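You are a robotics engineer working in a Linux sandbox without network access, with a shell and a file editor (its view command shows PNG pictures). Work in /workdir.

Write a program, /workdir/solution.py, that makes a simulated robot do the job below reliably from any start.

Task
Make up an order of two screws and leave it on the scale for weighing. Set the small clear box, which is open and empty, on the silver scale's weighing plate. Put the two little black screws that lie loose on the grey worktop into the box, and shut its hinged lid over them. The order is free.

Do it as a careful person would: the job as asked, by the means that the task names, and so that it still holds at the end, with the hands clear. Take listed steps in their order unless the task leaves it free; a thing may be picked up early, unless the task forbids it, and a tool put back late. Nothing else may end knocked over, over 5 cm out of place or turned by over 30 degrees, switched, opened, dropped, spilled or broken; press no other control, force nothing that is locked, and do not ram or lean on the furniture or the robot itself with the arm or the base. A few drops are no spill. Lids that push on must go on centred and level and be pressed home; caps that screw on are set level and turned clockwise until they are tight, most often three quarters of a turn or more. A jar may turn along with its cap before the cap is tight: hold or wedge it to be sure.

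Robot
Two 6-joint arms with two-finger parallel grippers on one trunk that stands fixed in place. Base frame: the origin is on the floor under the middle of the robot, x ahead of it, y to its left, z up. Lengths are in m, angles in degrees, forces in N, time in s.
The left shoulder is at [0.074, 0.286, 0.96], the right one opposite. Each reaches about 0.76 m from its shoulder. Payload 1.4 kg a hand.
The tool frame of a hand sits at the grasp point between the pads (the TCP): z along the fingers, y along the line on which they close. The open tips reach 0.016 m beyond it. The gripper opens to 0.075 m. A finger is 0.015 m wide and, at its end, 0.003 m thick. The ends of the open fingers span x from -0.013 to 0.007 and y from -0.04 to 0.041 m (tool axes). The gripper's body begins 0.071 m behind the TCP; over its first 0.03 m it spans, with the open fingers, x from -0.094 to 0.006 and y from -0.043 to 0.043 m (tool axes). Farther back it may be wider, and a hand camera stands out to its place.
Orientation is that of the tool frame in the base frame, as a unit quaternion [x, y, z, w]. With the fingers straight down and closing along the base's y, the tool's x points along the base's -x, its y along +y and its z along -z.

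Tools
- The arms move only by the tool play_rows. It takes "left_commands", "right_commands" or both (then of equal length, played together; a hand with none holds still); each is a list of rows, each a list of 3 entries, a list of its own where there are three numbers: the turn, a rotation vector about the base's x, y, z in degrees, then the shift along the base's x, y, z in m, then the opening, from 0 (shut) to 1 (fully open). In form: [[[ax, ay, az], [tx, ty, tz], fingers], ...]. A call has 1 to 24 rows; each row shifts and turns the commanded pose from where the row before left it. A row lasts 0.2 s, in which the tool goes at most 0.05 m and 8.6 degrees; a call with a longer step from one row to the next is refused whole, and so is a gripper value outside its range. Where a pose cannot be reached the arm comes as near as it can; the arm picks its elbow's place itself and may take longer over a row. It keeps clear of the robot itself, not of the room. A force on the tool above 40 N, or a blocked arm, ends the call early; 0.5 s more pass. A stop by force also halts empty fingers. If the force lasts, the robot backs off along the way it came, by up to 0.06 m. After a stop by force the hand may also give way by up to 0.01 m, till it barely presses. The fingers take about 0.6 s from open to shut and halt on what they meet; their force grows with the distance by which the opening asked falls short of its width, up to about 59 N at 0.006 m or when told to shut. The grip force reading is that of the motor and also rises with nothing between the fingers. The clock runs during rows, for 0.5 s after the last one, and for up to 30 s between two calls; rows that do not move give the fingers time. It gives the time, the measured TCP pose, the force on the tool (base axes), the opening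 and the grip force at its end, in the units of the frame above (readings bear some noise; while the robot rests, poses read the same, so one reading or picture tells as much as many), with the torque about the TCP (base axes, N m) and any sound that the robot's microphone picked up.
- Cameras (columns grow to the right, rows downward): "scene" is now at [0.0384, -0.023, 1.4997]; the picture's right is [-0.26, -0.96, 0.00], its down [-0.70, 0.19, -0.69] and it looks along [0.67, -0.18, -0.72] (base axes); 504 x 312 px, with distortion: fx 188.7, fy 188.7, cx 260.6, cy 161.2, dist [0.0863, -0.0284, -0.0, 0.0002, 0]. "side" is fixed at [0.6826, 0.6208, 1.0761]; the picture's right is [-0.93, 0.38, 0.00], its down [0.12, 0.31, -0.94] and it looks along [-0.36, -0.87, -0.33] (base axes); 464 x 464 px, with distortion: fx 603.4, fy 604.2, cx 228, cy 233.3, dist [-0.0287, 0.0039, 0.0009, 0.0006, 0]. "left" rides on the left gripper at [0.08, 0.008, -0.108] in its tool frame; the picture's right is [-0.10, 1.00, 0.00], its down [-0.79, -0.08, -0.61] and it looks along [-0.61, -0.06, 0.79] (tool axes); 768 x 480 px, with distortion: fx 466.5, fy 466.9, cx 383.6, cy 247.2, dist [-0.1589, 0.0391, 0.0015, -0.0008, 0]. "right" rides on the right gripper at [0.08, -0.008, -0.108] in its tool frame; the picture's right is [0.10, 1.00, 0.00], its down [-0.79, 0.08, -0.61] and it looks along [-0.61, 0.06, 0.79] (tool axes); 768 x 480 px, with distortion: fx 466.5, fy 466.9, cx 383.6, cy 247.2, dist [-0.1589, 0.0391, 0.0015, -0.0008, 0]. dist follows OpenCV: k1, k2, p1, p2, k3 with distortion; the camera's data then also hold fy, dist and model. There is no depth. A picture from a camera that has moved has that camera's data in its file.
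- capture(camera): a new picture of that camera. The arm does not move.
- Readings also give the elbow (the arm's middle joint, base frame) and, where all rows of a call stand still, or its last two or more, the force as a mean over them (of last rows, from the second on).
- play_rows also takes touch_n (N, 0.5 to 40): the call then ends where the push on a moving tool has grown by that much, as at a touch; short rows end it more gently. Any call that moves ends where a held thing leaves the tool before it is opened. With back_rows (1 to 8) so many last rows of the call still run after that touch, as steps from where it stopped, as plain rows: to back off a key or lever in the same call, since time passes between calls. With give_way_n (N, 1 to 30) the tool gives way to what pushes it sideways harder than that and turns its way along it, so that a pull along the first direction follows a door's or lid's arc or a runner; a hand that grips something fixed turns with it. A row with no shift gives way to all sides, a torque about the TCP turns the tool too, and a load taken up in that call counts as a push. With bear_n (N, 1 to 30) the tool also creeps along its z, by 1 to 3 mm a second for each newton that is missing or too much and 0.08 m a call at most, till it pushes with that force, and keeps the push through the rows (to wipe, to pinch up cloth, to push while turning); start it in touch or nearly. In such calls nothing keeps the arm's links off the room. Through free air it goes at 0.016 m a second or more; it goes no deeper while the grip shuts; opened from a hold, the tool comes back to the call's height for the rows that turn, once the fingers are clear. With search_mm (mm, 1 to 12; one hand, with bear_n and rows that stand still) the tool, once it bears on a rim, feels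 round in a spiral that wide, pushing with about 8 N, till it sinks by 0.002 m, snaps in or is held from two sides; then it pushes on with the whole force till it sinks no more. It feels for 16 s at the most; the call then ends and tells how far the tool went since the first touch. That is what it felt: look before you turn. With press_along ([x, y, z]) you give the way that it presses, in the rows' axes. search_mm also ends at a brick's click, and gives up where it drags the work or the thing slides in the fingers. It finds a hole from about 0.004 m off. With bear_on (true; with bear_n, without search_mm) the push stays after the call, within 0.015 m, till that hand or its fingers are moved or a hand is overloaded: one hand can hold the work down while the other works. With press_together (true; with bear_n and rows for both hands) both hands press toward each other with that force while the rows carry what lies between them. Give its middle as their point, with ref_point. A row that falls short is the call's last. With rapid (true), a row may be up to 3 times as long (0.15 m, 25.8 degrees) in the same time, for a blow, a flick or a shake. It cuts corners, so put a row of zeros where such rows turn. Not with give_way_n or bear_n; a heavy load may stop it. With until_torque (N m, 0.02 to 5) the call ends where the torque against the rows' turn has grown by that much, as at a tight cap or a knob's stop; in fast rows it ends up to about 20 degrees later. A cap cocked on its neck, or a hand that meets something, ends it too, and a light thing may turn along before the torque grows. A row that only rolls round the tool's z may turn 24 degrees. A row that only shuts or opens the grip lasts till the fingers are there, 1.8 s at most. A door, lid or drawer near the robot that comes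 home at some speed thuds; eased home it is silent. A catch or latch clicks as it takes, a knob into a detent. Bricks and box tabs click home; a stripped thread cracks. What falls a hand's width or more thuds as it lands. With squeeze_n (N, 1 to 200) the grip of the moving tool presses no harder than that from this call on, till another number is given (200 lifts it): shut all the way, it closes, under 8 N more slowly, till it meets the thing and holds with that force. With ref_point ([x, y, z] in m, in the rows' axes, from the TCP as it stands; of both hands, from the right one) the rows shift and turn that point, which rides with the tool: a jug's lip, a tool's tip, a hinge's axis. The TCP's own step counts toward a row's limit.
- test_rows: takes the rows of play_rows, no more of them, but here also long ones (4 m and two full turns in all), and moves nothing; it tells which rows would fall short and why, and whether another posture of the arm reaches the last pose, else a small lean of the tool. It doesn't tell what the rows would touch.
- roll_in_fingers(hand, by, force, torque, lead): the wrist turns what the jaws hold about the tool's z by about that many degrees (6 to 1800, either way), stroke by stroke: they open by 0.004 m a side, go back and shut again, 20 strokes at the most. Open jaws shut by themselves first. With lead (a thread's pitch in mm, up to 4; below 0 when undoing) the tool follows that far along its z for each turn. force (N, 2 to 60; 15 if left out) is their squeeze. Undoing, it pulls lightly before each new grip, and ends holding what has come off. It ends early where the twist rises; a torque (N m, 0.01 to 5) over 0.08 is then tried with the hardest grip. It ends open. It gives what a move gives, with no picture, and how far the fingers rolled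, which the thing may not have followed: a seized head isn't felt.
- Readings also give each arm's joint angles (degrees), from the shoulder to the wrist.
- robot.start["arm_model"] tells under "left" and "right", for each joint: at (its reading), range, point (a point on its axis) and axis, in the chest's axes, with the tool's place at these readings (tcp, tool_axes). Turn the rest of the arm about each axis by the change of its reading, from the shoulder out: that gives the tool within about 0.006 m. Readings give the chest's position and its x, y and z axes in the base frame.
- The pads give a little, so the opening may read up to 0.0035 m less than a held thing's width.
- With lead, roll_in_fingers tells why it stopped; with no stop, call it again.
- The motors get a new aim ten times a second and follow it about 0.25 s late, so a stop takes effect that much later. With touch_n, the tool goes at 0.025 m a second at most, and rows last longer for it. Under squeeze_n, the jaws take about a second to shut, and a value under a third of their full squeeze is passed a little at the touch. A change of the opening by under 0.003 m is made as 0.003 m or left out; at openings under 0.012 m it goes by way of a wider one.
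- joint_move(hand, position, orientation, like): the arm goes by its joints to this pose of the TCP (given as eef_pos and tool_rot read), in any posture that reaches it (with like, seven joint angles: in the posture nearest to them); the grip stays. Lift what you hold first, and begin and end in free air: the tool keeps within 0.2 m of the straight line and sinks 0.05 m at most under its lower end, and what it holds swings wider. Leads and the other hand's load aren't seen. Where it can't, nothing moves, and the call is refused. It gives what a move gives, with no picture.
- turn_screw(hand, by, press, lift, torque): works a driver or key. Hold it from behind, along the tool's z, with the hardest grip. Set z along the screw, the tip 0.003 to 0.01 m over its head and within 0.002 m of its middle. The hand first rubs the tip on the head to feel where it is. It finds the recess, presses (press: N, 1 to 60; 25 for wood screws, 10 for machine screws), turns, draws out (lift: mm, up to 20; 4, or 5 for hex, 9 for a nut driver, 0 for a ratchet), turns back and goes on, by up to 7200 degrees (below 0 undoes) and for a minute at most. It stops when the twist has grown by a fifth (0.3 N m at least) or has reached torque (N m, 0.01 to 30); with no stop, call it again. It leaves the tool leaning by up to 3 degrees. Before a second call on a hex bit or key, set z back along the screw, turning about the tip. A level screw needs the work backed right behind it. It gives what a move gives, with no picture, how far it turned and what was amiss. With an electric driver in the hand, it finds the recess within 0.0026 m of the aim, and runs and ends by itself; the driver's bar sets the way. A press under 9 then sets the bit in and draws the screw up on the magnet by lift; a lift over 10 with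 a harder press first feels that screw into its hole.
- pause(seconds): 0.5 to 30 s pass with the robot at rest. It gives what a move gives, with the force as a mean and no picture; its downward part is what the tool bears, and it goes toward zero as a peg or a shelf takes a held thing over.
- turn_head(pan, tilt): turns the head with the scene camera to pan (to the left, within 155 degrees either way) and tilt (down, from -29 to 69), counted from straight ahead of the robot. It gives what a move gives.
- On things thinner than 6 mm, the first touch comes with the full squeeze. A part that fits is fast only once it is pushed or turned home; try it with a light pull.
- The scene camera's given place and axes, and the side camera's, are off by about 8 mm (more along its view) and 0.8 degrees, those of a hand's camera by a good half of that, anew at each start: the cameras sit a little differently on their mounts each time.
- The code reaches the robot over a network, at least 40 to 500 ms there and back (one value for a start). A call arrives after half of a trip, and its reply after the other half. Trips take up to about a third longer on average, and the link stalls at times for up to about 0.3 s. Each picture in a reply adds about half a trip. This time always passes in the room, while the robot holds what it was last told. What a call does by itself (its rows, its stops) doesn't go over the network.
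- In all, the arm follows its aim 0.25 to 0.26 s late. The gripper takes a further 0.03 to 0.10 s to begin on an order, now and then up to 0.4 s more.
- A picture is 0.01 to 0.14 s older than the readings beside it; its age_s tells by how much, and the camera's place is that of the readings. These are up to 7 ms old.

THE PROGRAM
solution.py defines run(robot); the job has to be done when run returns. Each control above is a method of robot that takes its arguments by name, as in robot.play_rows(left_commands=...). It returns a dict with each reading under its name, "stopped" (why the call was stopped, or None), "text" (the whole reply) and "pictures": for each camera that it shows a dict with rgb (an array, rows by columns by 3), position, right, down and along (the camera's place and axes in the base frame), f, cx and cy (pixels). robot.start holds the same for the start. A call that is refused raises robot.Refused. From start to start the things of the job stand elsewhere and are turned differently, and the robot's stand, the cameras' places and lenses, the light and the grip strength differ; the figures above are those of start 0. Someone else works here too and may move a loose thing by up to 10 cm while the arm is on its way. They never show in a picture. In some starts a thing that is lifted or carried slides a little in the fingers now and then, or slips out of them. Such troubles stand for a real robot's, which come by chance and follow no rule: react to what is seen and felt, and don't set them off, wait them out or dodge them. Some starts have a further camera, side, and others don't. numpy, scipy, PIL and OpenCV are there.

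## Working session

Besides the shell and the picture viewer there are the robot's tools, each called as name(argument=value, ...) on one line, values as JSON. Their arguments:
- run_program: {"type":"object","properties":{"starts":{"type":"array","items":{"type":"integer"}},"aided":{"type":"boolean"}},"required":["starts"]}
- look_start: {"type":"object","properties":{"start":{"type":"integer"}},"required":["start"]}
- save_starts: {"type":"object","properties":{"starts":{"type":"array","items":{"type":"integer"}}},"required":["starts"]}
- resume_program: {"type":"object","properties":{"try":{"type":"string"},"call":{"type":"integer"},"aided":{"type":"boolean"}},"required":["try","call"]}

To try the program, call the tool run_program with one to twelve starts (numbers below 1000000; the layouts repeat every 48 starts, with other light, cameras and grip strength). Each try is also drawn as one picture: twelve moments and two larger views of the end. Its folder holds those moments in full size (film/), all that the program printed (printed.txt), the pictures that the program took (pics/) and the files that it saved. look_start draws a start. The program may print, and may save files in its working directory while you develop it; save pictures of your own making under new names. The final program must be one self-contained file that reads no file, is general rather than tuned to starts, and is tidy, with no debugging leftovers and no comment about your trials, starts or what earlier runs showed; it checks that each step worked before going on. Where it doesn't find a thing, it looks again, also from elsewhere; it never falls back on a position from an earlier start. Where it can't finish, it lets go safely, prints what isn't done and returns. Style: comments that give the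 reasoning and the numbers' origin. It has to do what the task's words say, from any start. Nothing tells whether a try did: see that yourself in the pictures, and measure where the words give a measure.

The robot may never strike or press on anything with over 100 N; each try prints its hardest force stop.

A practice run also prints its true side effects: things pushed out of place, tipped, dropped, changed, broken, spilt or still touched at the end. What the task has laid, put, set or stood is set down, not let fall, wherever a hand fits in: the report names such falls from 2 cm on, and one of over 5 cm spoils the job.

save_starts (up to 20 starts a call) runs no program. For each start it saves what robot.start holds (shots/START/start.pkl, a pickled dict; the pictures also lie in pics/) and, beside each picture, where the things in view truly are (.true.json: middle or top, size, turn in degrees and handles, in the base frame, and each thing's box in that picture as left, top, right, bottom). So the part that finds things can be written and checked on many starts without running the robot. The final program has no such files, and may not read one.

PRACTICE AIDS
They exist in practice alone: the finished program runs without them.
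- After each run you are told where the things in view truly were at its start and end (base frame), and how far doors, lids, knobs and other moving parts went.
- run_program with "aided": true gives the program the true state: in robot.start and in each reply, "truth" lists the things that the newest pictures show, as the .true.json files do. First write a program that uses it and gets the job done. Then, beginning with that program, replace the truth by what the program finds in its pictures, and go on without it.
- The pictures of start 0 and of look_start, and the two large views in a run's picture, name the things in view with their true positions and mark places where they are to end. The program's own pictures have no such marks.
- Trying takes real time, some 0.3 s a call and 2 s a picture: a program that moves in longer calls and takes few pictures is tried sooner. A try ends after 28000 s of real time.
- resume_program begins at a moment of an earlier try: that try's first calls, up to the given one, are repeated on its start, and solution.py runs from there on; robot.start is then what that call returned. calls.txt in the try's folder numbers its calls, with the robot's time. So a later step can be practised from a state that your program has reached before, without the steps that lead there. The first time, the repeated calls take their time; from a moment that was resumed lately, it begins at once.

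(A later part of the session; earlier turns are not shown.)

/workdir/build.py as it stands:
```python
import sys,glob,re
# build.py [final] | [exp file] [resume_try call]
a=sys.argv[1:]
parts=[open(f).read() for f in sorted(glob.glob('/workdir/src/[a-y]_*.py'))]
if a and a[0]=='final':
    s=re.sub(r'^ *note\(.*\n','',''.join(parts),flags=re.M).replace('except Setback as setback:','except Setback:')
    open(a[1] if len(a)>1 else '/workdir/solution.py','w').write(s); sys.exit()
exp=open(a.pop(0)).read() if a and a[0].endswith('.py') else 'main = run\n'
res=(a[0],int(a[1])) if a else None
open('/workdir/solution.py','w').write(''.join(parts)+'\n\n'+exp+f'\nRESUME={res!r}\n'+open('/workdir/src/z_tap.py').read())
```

```bash
cd /workdir && cp solution.py final_v4.py && sed -n 50,78p runs/059_start40701/calls.txt | tr '\n' ';'; python3 build.py; cat src/d_arm.py; cat src/z_tap.py
```

```text
50 75.7 s play_rows;51 75.8 s capture;52 77.9 s play_rows;53 79.5 s play_rows;54 79.7 s capture;55 81.8 s play_rows;56 83.3 s play_rows;57 85.1 s play_rows;58 86.2 s play_rows;59 90.2 s play_rows;60 92.3 s pause;61 92.5 s capture;62 97.7 s play_rows;63 99.8 s pause;64 101.3 s play_rows;65 102.5 s play_rows;66 104.0 s play_rows;67 105.7 s play_rows;68 109.6 s play_rows;69 111.0 s play_rows;70 111.2 s capture;71 112.5 s play_rows;72 112.7 s capture;73 114.2 s play_rows;74 114.3 s capture;75 117.9 s play_rows;76 119.2 s play_rows;77 119.3 s capture;78 120.6 s play_rows;

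# ---- Moving an arm ----

FULL_GAP = 0.075
# The drawers' pull tabs stand out from the cabinet's front, in three rows.
TAB_REACH, TAB_HEIGHTS = 0.015, TOP + np.array([0.057, 0.154, 0.252])
# Under this elbow angle the arm is so straight that a small step of the hand is a large swing of the elbow.
STRETCHED = 50
# How far a joint trails its aim: a part of its own (degrees), and a part that grows with its load (degrees per N m).
# These are measured typical values; Arm.follow learns the rest as it goes.
FRICTION, LOAD_FRICTION = np.array([0.22, 0.0, 0.1, 0.3, 0.25, 0.25]), 0.075
# Corners of a finger (tool axes, y counted from the pad's face), then of the gripper's body and a ball about the
# camera (tool axes and radius).
FINGER_HULL = np.array([(6, 2.5, 16), (-5, 2.5, 16), (6, 4.7, 4), (-16, 4, 5), (6, 6.7, -8), (-24, 6, -7),
                        (6, 11, -20), (-42, 9, -15), (6, 19, -34), (-65, 14, -32), (8, 27, -48), (8, 27, -66),
                        (-100, 20, -55)]) * 1e-3
BODY_HULL = np.array([*product((-100, 6), (-45, 45), (-70, -110), (0,)), (88, 0, -117, 25)]) * 1e-3


class Stuck(Exception):
    """The job can't go on."""


class Setback(Exception):
    """A step went wrong; the job takes stock and tries again."""


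class Pose(NamedTuple):
    """Where the fingertips are, how the hand stands (see attitude) and how far it is open."""
    tip: np.ndarray
    heading: float
    lean: float
    bank: float = 0.0
    gap: float = FULL_GAP

    @property
    def tool(self):
        return attitude(self.heading, self.lean, self.bank)

    def shifted(self, by):
        return self._replace(tip=self.tip + by)

    def raised(self, by):
        return self.shifted(by * UP)

    def backed(self, by):
        return self.shifted(-by * self.tool[:, 2])

    def steps_to(self, goal, pace, turn_pace=7.0):
        """Evenly spaced poses from this one (left out) to the goal, all with the goal's gap."""
        turned = norm(turn_of(goal.tool @ self.tool.T))
        count = int(max(norm(goal.tip - self.tip) / pace, turned / turn_pace)) + 1
        return [Pose(*(a + (b - a) * (k + 1) / count for a, b in zip(self[:4], goal)), goal.gap) for k in range(count)]


def block_distance(points, middle, half):
    return (np.abs(points - middle) - half).max(-1)


def box_distance(box, lid, points):
    """How far points lie outside the box, and outside the space under its lid at that angle."""
    local, (_, out, high) = box.to_local(points), lid_point(lid, LID_WIDTH)
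    under_lid = block_distance(local, [0, (out + HINGE[1]) / 2, 0], [BOX_HALF[0], abs(out - HINGE[1]) / 2, high])
    return np.minimum(block_distance(local, 0, [*BOX_HALF, BOX_HEIGHT]), under_lid)


class Room:
    """What is known of the things that the arms must keep clear of, and whether the lid's catch was heard."""

    def __init__(self):
        self.scale = self.cabinet = self.box = None
        self.lid, self.clicked = LID_OPEN, False

    def height_over(self, points, mind_box):
        """How far points are from the worktop, the scale and, if it is to be minded, the box."""
        spare = points[:, 2] - TOP
        if self.scale:
            spare = np.minimum(spare, np.maximum(scale_distance(self.scale, points), points[:, 2] - PLATE))
        if self.box and mind_box:
            spare = np.minimum(spare, box_distance(self.box, self.lid, points) - 0.001)
        return spare

    def before_cabinet(self, points, radii=0.0):
        """How far balls are before the tabs. Between their rows a hand may go nearer, but it counts as a tight fit."""
        if self.cabinet is None:
            return np.ones(len(points))
        face = -self.cabinet.to_local(points)[:, 0] - radii
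        from_tab = np.abs(points[:, 2:] - TAB_HEIGHTS).min(1) - radii
        between_tabs = face - TAB_REACH * np.clip(1.6 - from_tab / 0.015, 0, 1)
        return np.maximum(face - TAB_REACH, np.minimum(between_tabs, 0.002))


class Arm:
    """Moves one hand's fingertips to true places, and takes its pictures."""

    def __init__(self, robot, name, room):
        self.robot, self.name, self.room, self.reply = robot, name, room, robot.start
        self.side = 1 if name == "left" else -1
        self.kinematics = Kinematics(robot.start["arm_model"][name], np.array(robot.start["chest position"]))
        self.calibration = Calibration(self.kinematics, robot.start["pictures"][name], *self.reading())
        self.shoulder = self.kinematics.points[0]
        self.aim = self.reading()  # the commanded pose, from which the next rows count
        self.lag_errors = np.zeros((2, 6))
        self.offset = np.zeros(3)  # where the last picture showed the fingertips, less where the calibration has them
        self.load = np.zeros((0, 3))  # corners of the box in the hand (tool axes, from the fingertips)
        self.pose = self.measured()
        # Straight before its own shoulder and 18 cm over the worktop, a hand is clear of the work and the other arm.
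        self.parking = Pose(np.array([0.28, 0.30 * self.side, TOP + 0.18]), 0, 0)

    def reading(self):
        return (np.array(self.reply[self.name + "_eef_pos"]),
                Rotation.from_quat(self.reply[self.name + "_tool_rot"]).as_matrix())

    def gap(self):
        return self.reply[self.name + "_finger_gap"]

    def squeeze(self):
        return self.reply[self.name + "_finger_force"]

    def picture(self):
        return self.robot.capture(camera=self.name)["pictures"][self.name]

    def measured(self):
        """The hand's true pose, as far as readings, calibration and the last picture tell it."""
        tcp, tool = self.calibration.true_pose(*self.reading())
        heading, bank, pitch = Rotation.from_matrix(tool * [-1, 1, -1]).as_euler("ZXY", degrees=True)
        return Pose(tcp + tool @ TIP + self.offset, heading, -pitch, bank, self.gap())

    def bearing(self, point):
        """The heading that points from the shoulder to this point."""
        return np.degrees(np.arctan2(*(point - self.shoulder)[1::-1]))

    def joints_for(self, pose):
        return self.calibration.joints_for(pose.tip - self.offset - pose.tool @ TIP, pose.tool)

    def hull(self, pose, joints):
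        """Balls (middles and radii) that outline the hand, its load, the wrist and its motor."""
        kinematics, tool, finger = self.kinematics, pose.tool, FINGER_HULL + [0, pose.gap / 2, 0]
        local = np.r_[finger, finger * [1, -1, 1], BODY_HULL[:, :3]] - TIP
        # The hand's turn may be 2 degrees off, which is 4 % of the distance from the fingertips.
        radii = np.r_[np.zeros(2 * len(finger)), BODY_HULL[:, 3]] + 0.04 * np.linalg.norm(local, axis=1)
        wrist = pose.tip + tool @ (kinematics.tool.T @ (kinematics.wrist - kinematics.tcp) - TIP)
        motor = wrist - 0.07 * kinematics.links(joints)[4][0] @ kinematics.axes[4]
        return (np.r_[np.r_[local, self.load] @ tool.T + pose.tip, [wrist, motor]],
                np.r_[radii, np.zeros(len(self.load)), 0.05, 0.052])

    def spare(self, pose, mind_box=True, grace=0.0):
        """How much room a pose leaves: over the things below, before the cabinet, and in the joints' ranges.

        A degree counts as a millimetre. Under 30 degrees the elbow no longer lands the hand well, and under 26 its
        friction alone reads as a force that stops the arm.
        """
        joints = self.joints_for(pose)
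        points, radii = self.hull(pose, joints)
        limits = np.r_[joints - self.kinematics.range[:, 0], self.kinematics.range[:, 1] - joints]
        return np.array([(self.room.height_over(points + grace * UP, mind_box) - radii).min(),
                         self.room.before_cabinet(points, radii).min(),
                         0.001 * min(limits.min(), (joints[2] - 30) / 2, 3 * (joints[2] - 26))])

    def strain(self, *poses):
        """A cost: nothing with 10 mm to spare, and steeply more once there is none. Fingertips may touch down."""
        spare = np.min([self.spare(pose, mind_box=False, grace=0.01) for pose in poses], axis=0) / 0.01
        return float(np.sum(3 * np.clip(1 - spare, 0, None) ** 2 + 30 * np.clip(-spare, 0, None)))

    def lag_limits(self, joints):
        """How far each joint's aim must lie under or over its reading before the joint moves."""
        friction = FRICTION + LOAD_FRICTION * np.abs(self.kinematics.weight_moments(joints))
        return np.sort([-friction, friction] + self.lag_errors, axis=0)

    def follow(self, goals, pace=0.03, push=False, **options):
        """Take the hand through these poses in straight lines, at that pace a row; push if it may touch something.

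        Each joint's aim leads by its friction on the side to which it moves, so that the hand itself arrives. The
        lead changes sides six times as fast as the joint moves: at once for a real move, but not for a mere tremble.
        """
        kinematics = self.kinematics
        joints = kinematics.inverse(*self.reading())
        lag = kinematics.inverse(*self.aim) - joints
        rows, last, swung = [], self.measured(), 0
        for goal in goals:
            for pose in last.steps_to(goal, pace):
                wanted = self.joints_for(pose)
                limits = self.lag_limits(wanted)
                # A stretched elbow follows slowly and would pull the hand off its line, so it gets 2 degrees a row.
                swing = abs(min(wanted[2], STRETCHED) - min(joints[2], STRETCHED))
                lag, joints = np.clip(lag + 6 * (wanted - joints), *limits), wanted
                rows += self.rows_to(*kinematics.forward(joints + lag), pose.gap, swing / 2)
                swung += swing
            last = goal
        self.pose = last
        self.play(rows, **options)
        if not push:
            if swung > 4:
                self.reply = self.robot.pause(seconds=1.5)
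            # A joint that was sliding to the end now rests by just its friction off its aim: learn a part of that.
            trailing = joints + lag - kinematics.inverse(*self.reading())
            self.lag_errors += 0.4 * (lag == limits) * np.clip(trailing - limits, -0.6, 0.6)

    def rows_to(self, tcp, tool, gap, slow=0.0):
        """More than slow rows that bring the aim to this pose, each within the robot's 0.05 m and 8.6 degrees."""
        shift, rotation = tcp - self.aim[0], turn_of(tool @ self.aim[1].T)
        count = int(max(norm(shift) / 0.049, norm(rotation) / 8.5, slow)) + 1
        self.aim = tcp, tool
        return [[(rotation / count).tolist(), (shift / count).tolist(), float(np.clip(gap / FULL_GAP, 0, 1))]] * count

    def play(self, rows, **options):
        """Play rows, 24 to a call. After a stop the robot counts on from where the hand is."""
        for first in range(0, len(rows), 24):
            self.reply = self.robot.play_rows(**{self.name + "_commands": rows[first:first + 24]}, **options)
            self.room.clicked |= "click" in (self.reply.get("heard") or "")
            if self.reply["stopped"]:
                self.aim = self.reading()
                self.pose = self.measured()._replace(gap=self.pose.gap)
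                raise Setback(self.reply["stopped"])

    def settle(self, goal, within=0.0015, pace=0.01):
        """Go to a pose near by, and correct till the fingertips rest within that distance of it."""
        for _ in range(4):
            self.follow([goal], pace)
            if norm(self.measured().tip - goal.tip) < within:
                break

    def cleared(self, pose, needed):
        """The pose, moved up or back by 3 mm at a time till it has the room needed."""
        for _ in range(40):
            low, cramped, limited = self.spare(pose) < needed
            if low:
                pose = pose.raised(0.003)
            elif cramped:
                pose = pose.shifted(-0.003 * self.room.cabinet.axes[:, 0])
            elif limited and self.joints_for(pose)[2] < STRETCHED:
                pose = pose.shifted(-0.003 * ahead(self.bearing(pose.tip)))
            else:
                break
        return pose

    def travel(self, goal, pace=0.03):
        """Go straight to the goal, but bend the way wherever it would come too near to something.

        A moving hand strays by about 10 mm, so it keeps 15 mm away. It goes no higher than that: what slips from the
        fingers bounces about as far as it falls.
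        """
        start, way = self.measured(), []
        ends = [(end.tip, self.spare(end) - 0.001) for end in (start, goal)]
        # From or to a stretched arm the fingertips dip, by up to 0.8 mm for each degree that the elbow lacks.
        dip = 0.0008 * max([0] + [STRETCHED - self.joints_for(end)[2] for end in (start, goal)])
        for pose in start.steps_to(goal, 0.02):
            # No more room is asked than the ends have, but the height over things grows with the distance from them.
            needed = [spare + [0.5 * norm(pose.tip - tip), 0, 0] for tip, spare in ends]
            way.append(self.cleared(pose, np.min(needed + [[0.015 + dip, 0.015, 0.005]], axis=0)))
        self.follow(way, pace)

    def rise(self, height):
        """Lift the hand straight up, or back where a tab or the arm's length is in the way. Short lifts can stick."""
        start = self.measured()._replace(gap=self.pose.gap)
        if start.tip[2] < height:
            needed = np.minimum(self.spare(start), [-1, 0.003, 0.002]) - [0, 0.001, 0.0003]
            way = [self.cleared(pose, needed) for pose in start.steps_to(start.raised(height - start.tip[2]), 0.012)]
            self.follow(way, 0.02)
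            if self.measured().tip[2] < height - 0.005:
                self.settle(way[-1], 0.005)

    def grip(self, gap, **options):
        """Open or shut the fingers. A thing that settles between them may end the call; the gap tells the outcome."""
        self.pose = self.pose._replace(gap=gap)
        with suppress(Setback):
            self.play(self.rows_to(*self.aim, gap), **options)

    def holds(self, width):
        """Whether a thing of that width is between the fingers. The pads give, so the gap may read a little less."""
        pressing = self.squeeze() > 2 or self.gap() > self.pose.gap + 0.002
        return pressing and max(0.0008, 0.85 * width - 0.0005) < self.gap() < width + 0.0025


import pickle, time, os
np.set_printoptions(precision=1, suppress=True, linewidth=200)
TAP = None
class Tap:
    """dev only: records calls; replays the first calls of an earlier try"""
    def __init__(self, robot, replay=None, upto=0):
        global TAP
        TAP = self; self.loud = False
        self.robot, self.log, self.old, self.upto = robot, [], replay, upto
        self.start = replay[0][2] if replay else robot.start
        self.log.append(('start', {}, self.start))
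        self.Refused = robot.Refused if robot is not None else KeyError
    def live(self): return len(self.log) > self.upto
    def __getattr__(self, name):
        def call(**kw):
            if not self.live():
                n, _, reply = self.old[len(self.log)]
                assert n == name, (len(self.log), n, name)
            else:
                if self.robot is None: raise EOFError('log ends')
                reply = getattr(self.robot, name)(**kw)
            self.log.append((name, kw, reply))
            if self.live() or self.loud:
                extra = [l for l in reply.get('text', '').split('\n') if 'sound' in l.lower() or 'heard' in l.lower()]
                if reply.get('stopped') or extra: out(f"#{len(self.log)-1} !!", reply.get('stopped') or '', *extra)
            return reply
        return call
    def save(self): pickle.dump(self.log, open('log.pkl', 'wb'))
def out(*a):
    if TAP.robot is None: print(*a)
    else: print(*a, file=open('notes.txt', 'a'))
def truth_line(tr):
    out = []
    for t in tr or []:
        if t['name'] == 'clear screw box': out.append(f"box {t['centre']} y{t['yaw']:.0f} t{t['tilt']}")
        if t['name'] == 'screw box lid': out.append(f"lid {t['now']}")
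        if t['name'] == 'motor screw' and t['yaw'] not in (-70, -115): out.append(f"scr {t['centre']} y{t['yaw']:.0f}")
    return ' | '.join(out)
def ps(p): return f'({p.point[0]:.4f},{p.point[1]:.4f},{p.yaw:.1f}; {p.score:.2f})'
def fmt(x):
    if isinstance(x, Place): return ps(x)
    if isinstance(x, Plan): return f"<{x.cost:.1f} {x.arm and x.arm.name} {fmt(x.pose)} {fmt(x.goal) if x.goal is not None else ''}>"
    if isinstance(x, Pose): return f"{(x.tip * 1000).round()} h{x.heading:.0f} l{x.lean:.0f} b{x.bank:.0f}"
    return str(x)
def note(*a, truth=False):
    if not (TAP.live() or TAP.loud): return
    if a and a[0] == 'SETBACK' and TAP.robot is not None: print(f'#{len(TAP.log)-1}', str(a[1])[:70])
    if a and isinstance(a[0], Arm):
        arm, r = a[0], a[0].reply; h = arm.name
        a = (a[1], (arm.measured().tip - (a[2].tip if len(a) > 2 else 0)) * 1000, 'F', r[h + '_contact_force'], 'gap', r[h + '_finger_gap'], r[h + '_finger_force'], *a[3:])
    out(f"#{len(TAP.log)-1}", *map(fmt, a), truth_line(TAP.log[-1][2].get('truth')) if truth else '')
def tell(robot, tag='', cam='side'):
    robot.capture(camera=cam); note(tag, truth=True)
def run(robot):
    tap = Tap(robot, pickle.load(open(f'/workdir/runs/{RESUME[0]}/log.pkl', 'rb')), RESUME[1]) if RESUME else Tap(robot)
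    try: main(tap)
    finally: tap.save()
```

run_program(starts=[40701])

```text
start 40701: the program ran to its end; ended at 247 s after 141 calls; force stops 1, the hardest at 40 N; side effects: none; picture: runs/060_start40701/film.png
truly, at the start (base frame, m): clear screw box middle [0.534, -0.24, 0.785], turned 32.0 degrees; kitchen scale pan top [0.636, -0.057, 0.798], turned -135.0 degrees; motor screw middle [0.369, -0.122, 0.783], turned 6.0 degrees; screw box top [0.534, -0.24, 0.784], turned 32.0 degrees; motor screw middle [0.707, 0.19, 0.783], turned 55.0 degrees; screw box lid middle [0.517, -0.212, 0.8], turned to 150.0 degrees (shut 0.0, open 150.0); kitchen scale tare button middle [0.524, -0.022, 0.799], slid to -0.0 (shut 0.0, open 0.002); kitchen scale middle [0.624, -0.044, 0.789], turned -135.0 degrees
truly, at the end (base frame, m): clear screw box middle [0.607, -0.068, 0.803], turned 153.0 degrees; kitchen scale pan top [0.636, -0.057, 0.798], turned -135.0 degrees; motor screw middle [0.617, -0.076, 0.804], turned -43.0 degrees; screw box top [0.607, -0.068, 0.802], turned 153.0 degrees; motor screw middle [0.594, -0.056, 0.805], turned 46.0 degrees; screw box lid middle [0.607, -0.068, 0.81], turned to 0.0 degrees (shut 0.0, open 150.0); top right parts cabinet drawer middle [0.657, -0.283, 1.015], slid to 0.0 (shut 0.0, open 0.125); middle right parts cabinet drawer middle [0.657, -0.283, 0.917], slid to 0.0 (shut 0.0, open 0.125); motor screw middle [0.638, -0.264, 0.795], turned -115.0 degrees; bottom right parts cabinet drawer middle [0.657, -0.283, 0.82], slid to 0.0 (shut 0.0, open 0.125); kitchen scale tare button middle [0.524, -0.022, 0.799], slid to -0.0 (shut 0.0, open 0.002); motor screw middle [0.656, -0.282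, 0.795], turned -115.0 degrees; top third parts cabinet drawer middle [0.726, -0.215, 1.015], slid to 0.0 (shut 0.0, open 0.125); middle third parts cabinet drawer middle [0.726, -0.215, 0.917], slid to 0.0 (shut 0.0, open 0.125)
truly, parts that move: screw box lid turns from 0 (shut) to 150 (open) degrees: 150 at the start, 0 to 150 on the way, 0 at the end; kitchen scale tare button slides from 0 (shut) to 2 (open) mm: -0 at the start, -0 to -0 on the way, -0 at the end; top right parts cabinet drawer slides from 0 (shut) to 125 (open) mm: 0 at the start, 0 to 0 on the way, 0 at the end; middle right parts cabinet drawer slides from 0 (shut) to 125 (open) mm: 0 at the start, 0 to 0 on the way, 0 at the end; bottom right parts cabinet drawer slides from 0 (shut) to 125 (open) mm: 0 at the start, 0 to 0 on the way, 0 at the end; top third parts cabinet drawer slides from 0 (shut) to 125 (open) mm: 0 at the start, 0 to 0 on the way, 0 at the end; middle third parts cabinet drawer slides from 0 (shut) to 125 (open) mm: 0 at the start, 0 to 0 on the way, 0 at the end; bottom third parts cabinet drawer slides from 0 (shut) to 125 (open) mm: 0 at the start, 0 to 0 on the way, 0 at the end
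#79 stopped in row 5 (left hand): the force on the tool passed its limit a
```

```bash
cd /workdir && cut -c1-260 runs/060_start40701/notes.txt | head -75; sed -n 50,78p runs/060_start40701/calls.txt | tr '\n' ';'
```

```text
#15 spot_box (0.5353,-0.2528,29.9; 0.71) 
#15 [699, 605, 770, 729, 321, 880] scale (0.6324,-0.0586,-46.1; 0.49) cab (0.4065,-0.4359,-46.9; 70.50) box (0.5353,-0.2528,29.9; 0.71) scr (0.3736,-0.1299,5.0; 0.97) (0.7208,0.1731,55.0; 0.97) 
#15 stand (0.6296,-0.0557,120.0; 0.00) carry <3.7 right [ 507. -265.  786.] h-60 l45 b0 0.0018> 
#17 look r 99 [-1.1 -0.1 -1. ] 
#17 box (0.5357,-0.2534,31.5; 0.63) 150.0 
#20 look r 83 [-0.9  1.3 -0.2] 
#20 box (0.5358,-0.2539,29.2; 0.54) 150.0 
#21 down [-0.3  1.4  0.3] F [-3.5, -1.9, 2.1] gap 0.0205 0.1 
#22 shut [1.2 0.8 1.1] F [-3.1, -0.4, 1.4] gap 0.0015 56.8 
#25 look r 0 [0. 0. 0.] 
#25 over pan [-0.7 -1.6 13.4] F [-10.1, -3.6, -0.3] gap 0.0015 57.2 
#26 down [ 1.   1.8 -1.1] F [0.6, -0.7, 1.6] gap 0.0015 56.8 
#30 look r 35 [0. 0. 0.] 
#30 box (0.6318,-0.0554,121.0; 0.74) 150.0 
#30 stand (0.6195,-0.0654,150.0; 0.00) carry <1.7 right [614. -31. 804.] h31 l40 b0 0.0018> 
#32 look r 127 [-0.6 -0.1  0.2] 
#32 box (0.6305,-0.0546,120.5; 0.57) 150.0 
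#34 look r 97 [-0.4 -0.4  0.8] 
#34 box (0.6301,-0.0548,120.0; 0.62) 150.0 
#35 down [-1.8  0.2  0.1] F [-5.5, -3.0, 0.5] gap 0.0198 0.2 
#36 shut [-0.3  1.2  0.7] F [-1.2, -1.4, -0.5] gap 0.0015 56.8 
#39 look r 100 [-1.2  0.5  0.3] 
#39 over pan [-0.8  2.3 15.6] F [-12.0, -4.3, 0.1] gap 0.0015 56.6 
#40 down [ 1.4  0.3 -1.3] F [-2.4, -0.1, 2.9] gap 0.0015 57.2 
#44 look r 145 [-1.3  0.3 -0.7] 
#44 box (0.6212,-0.0629,151.8; 0.73) 150.0 
#44 screw (0.3736,-0.1299,5.0; 0.97) <1.2 right [ 374. -135.  780.] h95 l5 b0 True> <1.2 right [ 374. -135.  780.] h95 l5 b0 True> local [186.6 175.9 -18. ] 
#46 look r 150 [-1.6 -2.3 -0.8] 
#46 seen (0.3738,-0.1312,15.0; 0.88) 
#48 hop [-1.3 -0.5  1.6] 
#49 look r 87 [-0.6 -1.8 -0.8] 
#49 miss [-0.9 -1.2  1.5] 
#50 pinch [ 375.3 -137.5  781.4] F [-0.5, -0.6, 4.3] gap 0.0102 24.3 
#52 pinch [ 375.8 -137.9  781.5] F [-3.2, -1.7, 2.8] gap 0.0109 3.4 
#52 shut [ 0.4 -1.4  1.5] F [-3.2, -1.7, 2.8] gap 0.0109 3.4 
#56 look r 78 [-0.6 -0.1  1. ] 
#56 box (0.6198,-0.0630,149.6; 0.73) 150.0 
#56 inside 
#60 in [ 1.3 -0.7  1.1] F [2.5, 1.2, 1.9] gap 0.0109 5.4 
#66 look r 98 [-0.8  0.1  0.1] 
#66 box (0.6213,-0.0629,150.0; 0.74) 150.0 
#66 inside (0.6348,-0.0699,-75.0; 0.89) 
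#66 screw (0.7208,0.1731,55.0; 0.97) <12.5 left [722. 173. 780.] h-20 l45 b0 True> <12.5 left [722. 173. 780.] h-20 l45 b0 True> local [  31.7 -254.1  -18. ] 
#69 look l 179 [-0.8 -0.3  1.3] 
#69 seen (0.7208,0.1735,60.0; 0.95) 
#72 hop [2.5 0.5 1.9] 
#73 hop [0.7 1.5 1.6] 
#74 look l 102 [-4.3 -1.1  1.3] 
#74 miss [-1.1 -0.8  1.6] 
#75 hop [2.8 1.4 1.7] 
#76 hop [ 0.3 -0.6  2.4] 
#77 look l 99 [-5.4 -0.4  0.4] 
#77 miss [-1.1 -0.3  1.5] 
#78 hop [ 3.3 -0.2  5.1] 
#79 !! stopped in row 5 (left hand): the force on the tool passed its limit at 40 N (the readings are from after the stop); the commanded pose is now the measured one
#79 SETBACK stopped in row 5 (left hand): the force on the tool passed its limit at 40 N (the readings are from after the stop); the commanded pose is now the measured one 
#85 screw (0.7196,0.1742,70.0; 0.96) <16.8 left [721. 174. 780.] h-10 l45 b0 True> <16.8 left [721. 174. 780.] h-10 l45 b0 True> local [  33.3 -254.5  -18. ] 
#88 look l 182 [-0.5 -0.5  1.2] 
#88 seen (0.7205,0.1734,60.0; 0.94) 
#91 hop [ 0.1 -0.8  1.6] 
#92 look l 103 [-4.3  0.2  1.2] 
#92 miss [-3.8 -1.7  1.6] 
#93 hop [ 1.8  2.5 11.8] 
#94 hop [-0.5 -1.8  2.2] 
#95 look l 103 [-6.   1.   0.7] 
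#95 miss [-1.4 -1.8  1.6] 
#96 hop [3.3 1.4 1.5] 
#97 hop [-0.6 -0.3  2. ] 
#98 look l 103 [-7.4  0.2  0.3] 
#98 miss [-1.6 -1.7  1.6] 
#99 pinch [717.4 170.9 776.5] F [-13.1, 2.2, 2.0] gap 0.0102 39.7 
#99 shut [-3.7 -2.8 -3.5] F [-13.1, 2.2, 2.0] gap 0.0102 39.7 
#104 look l 53 [-1.1 -0.4 -0.1] 
#104 box (0.6221,-0.0647,150.5; 0.63) 150.0 
#104 inside (0.6361,-0.0721,-70.0; 0.94) 
50 75.6 s play_rows;51 76.7 s play_rows;52 77.9 s play_rows;53 79.0 s play_rows;54 83.1 s play_rows;55 85.2 s pause;56 85.4 s capture;57 87.0 s play_rows;58 88.1 s play_rows;59 89.7 s play_rows;60 90.9 s play_rows;61 92.0 s play_rows;62 93.5 s play_rows;63 95.7 s pause;64 97.7 s play_rows;65 99.8 s pause;66 100.0 s capture;67 106.0 s play_rows;68 111.3 s play_rows;69 111.4 s capture;70 114.5 s play_rows;71 116.6 s pause;72 119.1 s play_rows;73 120.8 s play_rows;74 120.9 s capture;75 123.6 s play_rows;76 125.5 s play_rows;77 125.7 s capture;78 128.9 s play_rows;
```

```bash
cd /workdir && cat src/b_map.py | sed -n 1,260p; cat runs/059_start40701/pics/074_right.json | head -c 900; cat dev.py
```

```text
# ---- Pictures, and where they were taken from ----

# A floor plan of all that the arms can reach, in cells that are about as fine as the worktop's speckle.
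GRID = 0.001
GRID_X, GRID_Y = np.meshgrid(np.arange(0.24, 0.82, GRID), np.arange(-0.38, 0.40, GRID))
GRID_POINTS = np.dstack([GRID_X, GRID_Y, np.full_like(GRID_X, TOP)]).astype(np.float32)
# Matched patches that a picture needs to correct the hand's place, and to serve as a reference for other pictures.
PLACED, WELL_PLACED = 40, 60


def blur(image, sigma):
    return cv2.GaussianBlur(image, (0, 0), sigma)


def disc(radius):
    return cv2.getStructuringElement(cv2.MORPH_ELLIPSE, (2 * radius + 1,) * 2)


def sample(image, pixels, order=1):
    return map_coordinates(image, [pixels[..., 1], pixels[..., 0]], order=order)


def hit_plane(place, axes, rays, height):
    directions = rays @ axes.T
    return place + directions * ((height - place[2]) / np.minimum(directions[:, 2], -1e-3))[:, None]


def climb(score, start, steps):
    """The nearest maximum of a score, and its value."""
    start, steps = np.asarray(start, float), np.asarray(steps, float)
    simplex = np.r_[np.zeros((1, len(start))), np.eye(len(start))]
    best = minimize(lambda x: -score(start + x * steps), simplex[0], method="Nelder-Mead",
                    options=dict(initial_simplex=simplex, xatol=0.05, fatol=1e-3))
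    return start + best.x * steps, -best.fun


class View:
    """A hand camera's picture, with the best estimate of where it was taken from."""

    def __init__(self, picture, calibration, gap, touching=False):
        self.rgb, self.calibration, self.gap, self.touching = picture["rgb"], calibration, gap, touching
        self.focal = picture["f"]
        self.matrix = np.array([[picture["f"], 0, picture["cx"]],
                                [0, picture.get("fy", picture["f"]), picture["cy"]], [0, 0, 1.0]])
        self.distortion = np.array(picture.get("dist", [0] * 5), float)
        place, axes = camera_pose(picture)
        tool = axes @ calibration.given_axes.T
        self.joints = calibration.kinematics.inverse(place - tool @ calibration.given_place, tool)
        self.moments = calibration.kinematics.weight_moments(self.joints)
        self.place, self.axes = self.predicted(calibration.errors)
        # In logarithms, contrasts don't depend on the light; the 8 grey levels keep the grain of dark parts down.
        self.grey = np.log(self.rgb.astype(np.float32).mean(2) + 8)
        self.free = self.beside_hand(8)
        self.matches = 0
        self.seen = self.speckle = self.worktop = self.flattened_from = None

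    def predicted(self, errors):
        """The camera's pose by the arm's calibration alone."""
        tcp, tool = self.calibration.kinematics.forward(self.joints + self.calibration.slack(self.moments, errors))
        place, axes = self.calibration.mount(errors)
        return tcp + tool @ place, tool @ axes

    def pixels(self, seen):
        """Pixels of points given in the camera's axes. Far outside the picture the lens model would fold back."""
        depth = np.maximum(seen[..., 2], 1e-4)
        x, y = np.clip(seen[..., 0] / depth, -1.4, 1.4), np.clip(seen[..., 1] / depth, -1.4, 1.4)
        k1, k2, p1, p2, k3 = self.distortion.tolist()
        (fx, _, cx), (_, fy, cy), _ = self.matrix.tolist()
        r = x * x + y * y
        gain = 1 + r * (k1 + r * (k2 + r * k3))
        return np.stack([fx * (x * gain + 2 * p1 * x * y + p2 * (r + 2 * x * x)) + cx,
                         fy * (y * gain + p1 * (r + 2 * y * y) + 2 * p2 * x * y) + cy], -1)

    def project(self, points):
        return self.pixels((points - self.place.astype(points.dtype)) @ self.axes.astype(points.dtype))

    def back_project(self, pixels, height):
        flat = cv2.undistortPointsIter(np.asarray(pixels, float).reshape(-1, 1, 2), self.matrix, self.distortion,
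                                       None, None, (cv2.TERM_CRITERIA_COUNT, 20, 0))[:, 0]
        return hit_plane(self.place, self.axes, np.c_[flat, np.ones(len(flat))], height)

    def crossing(self, points, height):
        """Where the lines of sight to these points pass that height."""
        return self.place + (points - self.place) * (self.place[2] - height) / (self.place[2] - points[..., 2:])

    def beside_hand(self, margin):
        """A mask of the pixels that the fingers' tips and roots and the gripper's body leave free."""
        place, axes = self.calibration.mount()
        root = np.array([(6, 0, -8), (6, 6.7, -8), (8, 27, -48), (8, 27, -66), (8, 0, -66), (-15.7, 0, 5),
                         (-80, 0, -60), (-80, 27, -60)]) * 1e-3
        parts = [(part + [0, self.gap / 2, 0]) * [1, side, 1] for part in (FINGER[1:7], root) for side in (-1, 1)]
        parts.append(np.array(list(product((0.008, -0.05), (-0.065, 0.065), (-0.056, -0.09)))))
        free = np.ones(self.grey.shape, np.uint8)
        for part in parts:
            cv2.fillConvexPoly(free, cv2.convexHull(self.pixels((part - place) @ axes).astype(np.int32)), 0)
        return cv2.erode(free, disc(margin))

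    def flatten(self):
        """Lay the picture flat on the floor plan and keep only the speckle: detail of 0.7 to 2.5 cells."""
        pixels = self.project(GRID_POINTS)
        distance = np.linalg.norm(GRID_POINTS - self.place.astype(np.float32), axis=2)
        pixel_size = distance / np.float32(self.focal)
        self.seen = cv2.remap(self.free, pixels, None, cv2.INTER_NEAREST) > 0
        # Where a pixel smears over three cells no speckle is left; where many fall on one, they must be averaged.
        self.seen &= pixel_size * distance / (self.place[2] - TOP) < 3 * GRID
        near = np.clip(2 - pixel_size / (0.3 * GRID), 0, 1)
        fine, coarse = (cv2.remap(blur(self.grey, s), pixels, None, cv2.INTER_LINEAR) for s in (0.7, 2.0))
        weight = self.seen.astype(np.float32)
        flat = (fine + (coarse - fine) * near) * weight
        band = (blur(flat, 0.7) / (blur(weight, 0.7) + 1e-6) - blur(flat, 2.5) / (blur(weight, 2.5) + 1e-6)) * weight
        energy = np.sqrt(blur(band * band, 4))
        self.speckle = band / (energy + np.float32(0.005))
        # The speckle's contrast is 1 to 5 %; plain things have less, and edges more.
        self.worktop = self.seen & (energy > 0.008) & (energy < 0.05)
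        self.flattened_from = self.place.copy(), self.axes.copy()

    def rays_of(self, cells):
        """The rays, in the camera's axes, that were laid on these cells."""
        points = np.c_[GRID_POINTS[0, 0, :2] + cells * GRID, np.full(len(cells), TOP)]
        seen = (points - self.flattened_from[0]) @ self.flattened_from[1]
        return seen / seen[:, 2:]


def measure_fingertips(views):
    """Fit the fingers' outline to one hand's pictures, best with different gaps: that gives the camera's true seat."""
    calibration = views[0].calibration
    share = np.linspace(0.12, 0.88, 5)[:, None, None]
    points = (FINGER[:-1] + share * np.diff(FINGER, axis=0)).reshape(-1, 3)
    along = np.tile(np.diff(FINGER, axis=0), (len(share), 1)) * 0.01
    edges = []
    for view in views:
        smooth = blur(view.grey, 1.0)
        slopes = cv2.Sobel(smooth, -1, 1, 0) / 8, cv2.Sobel(smooth, -1, 0, 1) / 8
        for side in (-1, 1):
            outline = (points + [0, view.gap / 2, 0]) * [1, side, 1]
            seen = (outline - calibration.given_place) @ calibration.given_axes
            step = view.pixels(seen + (along * [side, 1, side]) @ calibration.given_axes) - view.pixels(seen)
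            outward = np.c_[-step[:, 1], step[:, 0]] / np.linalg.norm(step, axis=1)[:, None]
            edges.append((view, seen, outward, slopes))

    def score(shift, order=1):
        """The fingers are nearly black, so an edge that darkens outward counts half."""
        total = 0
        for view, seen, outward, slopes in edges:
            pixels = view.pixels(seen + shift[..., None, :])
            rise = sample(slopes[0], pixels, order) * outward[:, 0] + sample(slopes[1], pixels, order) * outward[:, 1]
            total = total + np.tanh(np.maximum(rise, -0.5 * rise) / 0.06).mean(-1)
        return total / len(edges)

    # A hand camera sits some 5 mm off its given place; three times that is searched, in steps of about two pixels.
    across = np.arange(-16, 16.1, 0.7)
    shifts = np.stack(np.meshgrid(across, across, np.arange(-15, 15.1, 3)), -1).reshape(-1, 3) * 1e-3
    shift, _ = climb(score, shifts[np.argmax(score(shifts, 0))], [3e-4, 3e-4, 1e-3])
    calibration.tip_seen = (TIP - calibration.given_place) @ calibration.given_axes + shift


def match_speckle(a, b, reach):
    """Rays of both views to the same worktop spots, searched within reach cells; None if there are too few."""
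    half, pitch = 12, 14  # patches of 25 mm hold enough grains to be unique
    inside = cv2.erode(a.seen.astype(np.uint8), np.ones((2 * half + 1,) * 2, np.uint8), borderValue=0) > 0
    pad = reach + half
    other = cv2.copyMakeBorder(b.speckle, pad, pad, pad, pad, cv2.BORDER_CONSTANT)
    pairs = []
    for i, j in np.argwhere((inside & b.seen)[::pitch, ::pitch]) * pitch:
        patch = a.speckle[i - half:i + half + 1, j - half:j + half + 1]
        likeness = cv2.matchTemplate(other[i:i + 2 * pad + 1, j:j + 2 * pad + 1], patch, cv2.TM_CCOEFF_NORMED)
        _, peak, _, (u, v) = cv2.minMaxLoc(likeness)
        if peak < 0.45 or min(u, v) < 1 or max(u, v) > 2 * reach - 1:
            continue
        row, column = likeness[v, u - 1:u + 2].copy(), likeness[v - 1:v + 2, u].copy()
        likeness[max(v - 3, 0):v + 4, max(u - 3, 0):u + 4] = 0
        # A straight edge matches all along itself, so only a lone peak counts. A parabola finds its top between cells.
        if likeness.max() < 0.8 * peak:
            du, dv = ((s[2] - s[0]) / (2 * (2 * s[1] - s[0] - s[2]) + 1e-6) for s in (row, column))
            pairs.append([j, i, j + u - reach + du, i + v - reach + dv])
    if len(pairs) < 8:
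        return None
    # Points of one plane obey one homography; this sorts out the things that stand on the worktop.
    pairs = np.array(pairs)
    homography, agree = cv2.findHomography(pairs[:, :2], pairs[:, 2:], cv2.RANSAC, 1.0)
    if homography is None or agree.sum() < 8:
        return None
    pairs = pairs[agree[:, 0] > 0]
    return a.rays_of(pairs[:, :2]), b.rays_of(pairs[:, 2:])


class WorktopMap:
    """Ties all pictures together by the worktop's speckle, and calibrates both arms with them."""

    def __init__(self, calibrations):
        self.calibrations, self.views, self.links = calibrations, [], []

    def begin(self, views):
        """Start afresh. Uncalibrated pictures lie centimetres apart, so they are matched widely, then finely."""
        self.views = list(views)
        for reach in (45, 8):
            for view in views:
                view.flatten()
            self.links = []
            for k, view in enumerate(views):
                self.link(view, views[:k], reach, len(views))
            self.adjust(views)
        for view in views:
            view.flatten()

    def add(self, view):
        """Place one more picture. Those from nearly the same spot are left out, as they would hand on their errors."""
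        known = [v for v in self.views if v.matches >= WELL_PLACED and norm(v.place - view.place) > 0.05]
        self.views.append(view)
        for reach in (20, 6):
            self.links = [link for link in self.links if link[0] is not view]
            view.flatten()
            self.link(view, known, reach, 3)
            self.adjust([view])
        view.flatten()

    def link(self, view, others, reach, most):
        """Match a view with those others that overlap it most."""
        view.matches = 0
        for other in sorted(others, key=lambda v: -np.count_nonzero(v.seen & view.seen))[:most]:
            rays = match_speckle(view, other, reach)
            if rays:
                self.links.append((view, other, *rays))
                view.matches += len(rays[0])
                other.matches += len(rays[0])

    def adjust(self, views):
        """Gauss-Newton over these views' poses and both arms' calibration; residuals count in their likely sizes."""
        size = len(Calibration.SPREAD)
        slots = {c: np.arange(size) + size * k for k, c in enumerate(self.calibrations)}
        slots.update({v: np.arange(6) + size * len(self.calibrations) + 6 * k for k, v in enumerate(views)})
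        count = size * len(self.calibrations) + 6 * len(views)
        unit = np.array([0.001] * 3 + [0.2] * 3)

        def nudged(view, step):
            step = step * unit
            return view.place + step[:3], turn(step[3:]) @ view.axes

        def off_model(view, errors, step):
            """The arm's model is good to 0.5 mm and 0.2 degrees, but fingers that touch something bend the arm."""
            place, axes = nudged(view, step)
            expected = view.predicted(view.calibration.errors + errors * Calibration.SPREAD)
            off = np.r_[(place - expected[0]) / 0.0005, turn_of(axes @ expected[1].T) / 0.2]
            return off / (5 if view.touching else 1)

        def mismatch(link, step_a, step_b):
            """Where each picture's spots fall in the other, in units of 1.5 px."""
            a, b, rays_a, rays_b = link
            pose_a, pose_b = nudged(a, step_a), nudged(b, step_b)
            in_b = (hit_plane(*pose_a, rays_a, TOP) - pose_b[0]) @ pose_b[1]
            in_a = (hit_plane(*pose_b, rays_b, TOP) - pose_a[0]) @ pose_a[1]
            return np.r_[in_b / in_b[:, 2:] - rays_b, in_a / in_a[:, 2:] - rays_a][:, :2].ravel() * a.focal / 1.5

        def accumulate(residual, subject, owners, sizes, softness):
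            """Add one group of residuals, with numeric derivatives and with outliers weighed down."""
            zero = np.zeros(sum(sizes))
            value = residual(subject, *np.split(zero, sizes[:1]))
            active = np.concatenate([np.full(n, o in slots) for o, n in zip(owners, sizes)])
{"position": [0.5034, -0.1116, 0.883], "right": [-0.4669, 0.8795, -0.0924], "down": [0.2367, 0.2249, 0.9452], "along": [0.852, 0.4194, -0.3133], "f": 466.5, "cx": 383.6, "cy": 247.2, "fy": 466.9, "dist": [-0.1589, 0.0391, 0.0015, -0.0008, 0], "model": "radial", "age_s": 0.032}import pickle,sys,time,glob,os
from mont import mont
for f in sorted(glob.glob('/workdir/src/[a-y]_*.py')): exec(compile(open(f).read(),f,'exec'))
_run=globals().get('run')
RESUME=None
exec(open('/workdir/src/z_tap.py').read())
np.set_printoptions(precision=2,suppress=True,linewidth=220)
def getlog(t): return pickle.load(open(sorted(glob.glob(f'/workdir/runs/{t}*'))[0]+'/log.pkl','rb'))
def replayer(t,loud=True):
    L=getlog(t); tap=Tap(None,L,len(L)-1); tap.loud=loud
    return tap
def ortho(V,z,xr,yr,res,grid=0.02):
    X,Y=np.meshgrid(np.arange(*xr,res),np.arange(*yr,res)); P=np.dstack([X,Y,np.full_like(X,z)]).astype(np.float32)
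    acc=0;w=0
    for v in V:
        uv=v.project(P); m=cv2.remap(v.free,uv,None,0).astype(float)[...,None]
        acc=acc+m*cv2.remap(v.rgb[...,::-1].copy(),uv,None,cv2.INTER_CUBIC); w=w+m
    im=(255*(acc/np.maximum(w,1)/255)**0.7).astype(np.uint8)
    if grid:
        for x in np.arange(np.ceil(xr[0]/grid)*grid,xr[1]-res,grid):
            for y in np.arange(np.ceil(yr[0]/grid)*grid,yr[1]-res,grid):
                cv2.circle(im,(int(round((x-xr[0])/res)),int(round((y-yr[0])/res))),1,(0,0,255) if abs(x*10-round(x*10))<1e-6 or abs(y*10-round(y*10))<1e-6 else (0,255,0),-1)
    return im
def overlay(v,P,size=400,span=0.06,c=None,gamma=0.7,dots=True):
    X=P.mean(0) if c is None else c; m=v.project(X); w=span*v.focal/np.linalg.norm(X-v.place); k=size/2/w
    A=np.array([[k,0,size/2-k*m[0]],[0,k,size/2-k*m[1]]])
    im=cv2.warpAffine((255*(v.rgb[...,::-1]/255.)**gamma).astype(np.uint8),A,(size,size),flags=cv2.INTER_CUBIC)
    if dots:
        for p in v.project(P): cv2.circle(im,tuple(np.round(A@np.r_[p,1]).astype(int)),1,(0,0,255),-1)
    return im
def finger_points(v):
    place,axes=v.calibration.mount()
    share=np.linspace(0,1,4)[:,None,None]
    pts=(FINGER[:-1]+share*np.diff(FINGER,axis=0)).reshape(-1,3)
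    pts=np.concatenate([(pts+[0,v.gap/2,0])*[1,s,1] for s in(-1,1)])
    return ((pts-place)@axes)@v.axes.T+v.place
def pic(L,k,cam=None,gamma=0.7):
    p=L[k][2]['pictures']; p=p[cam or list(p)[0]]
    return (255*(p['rgb'][...,::-1]/255.)**gamma).astype(np.uint8)
```

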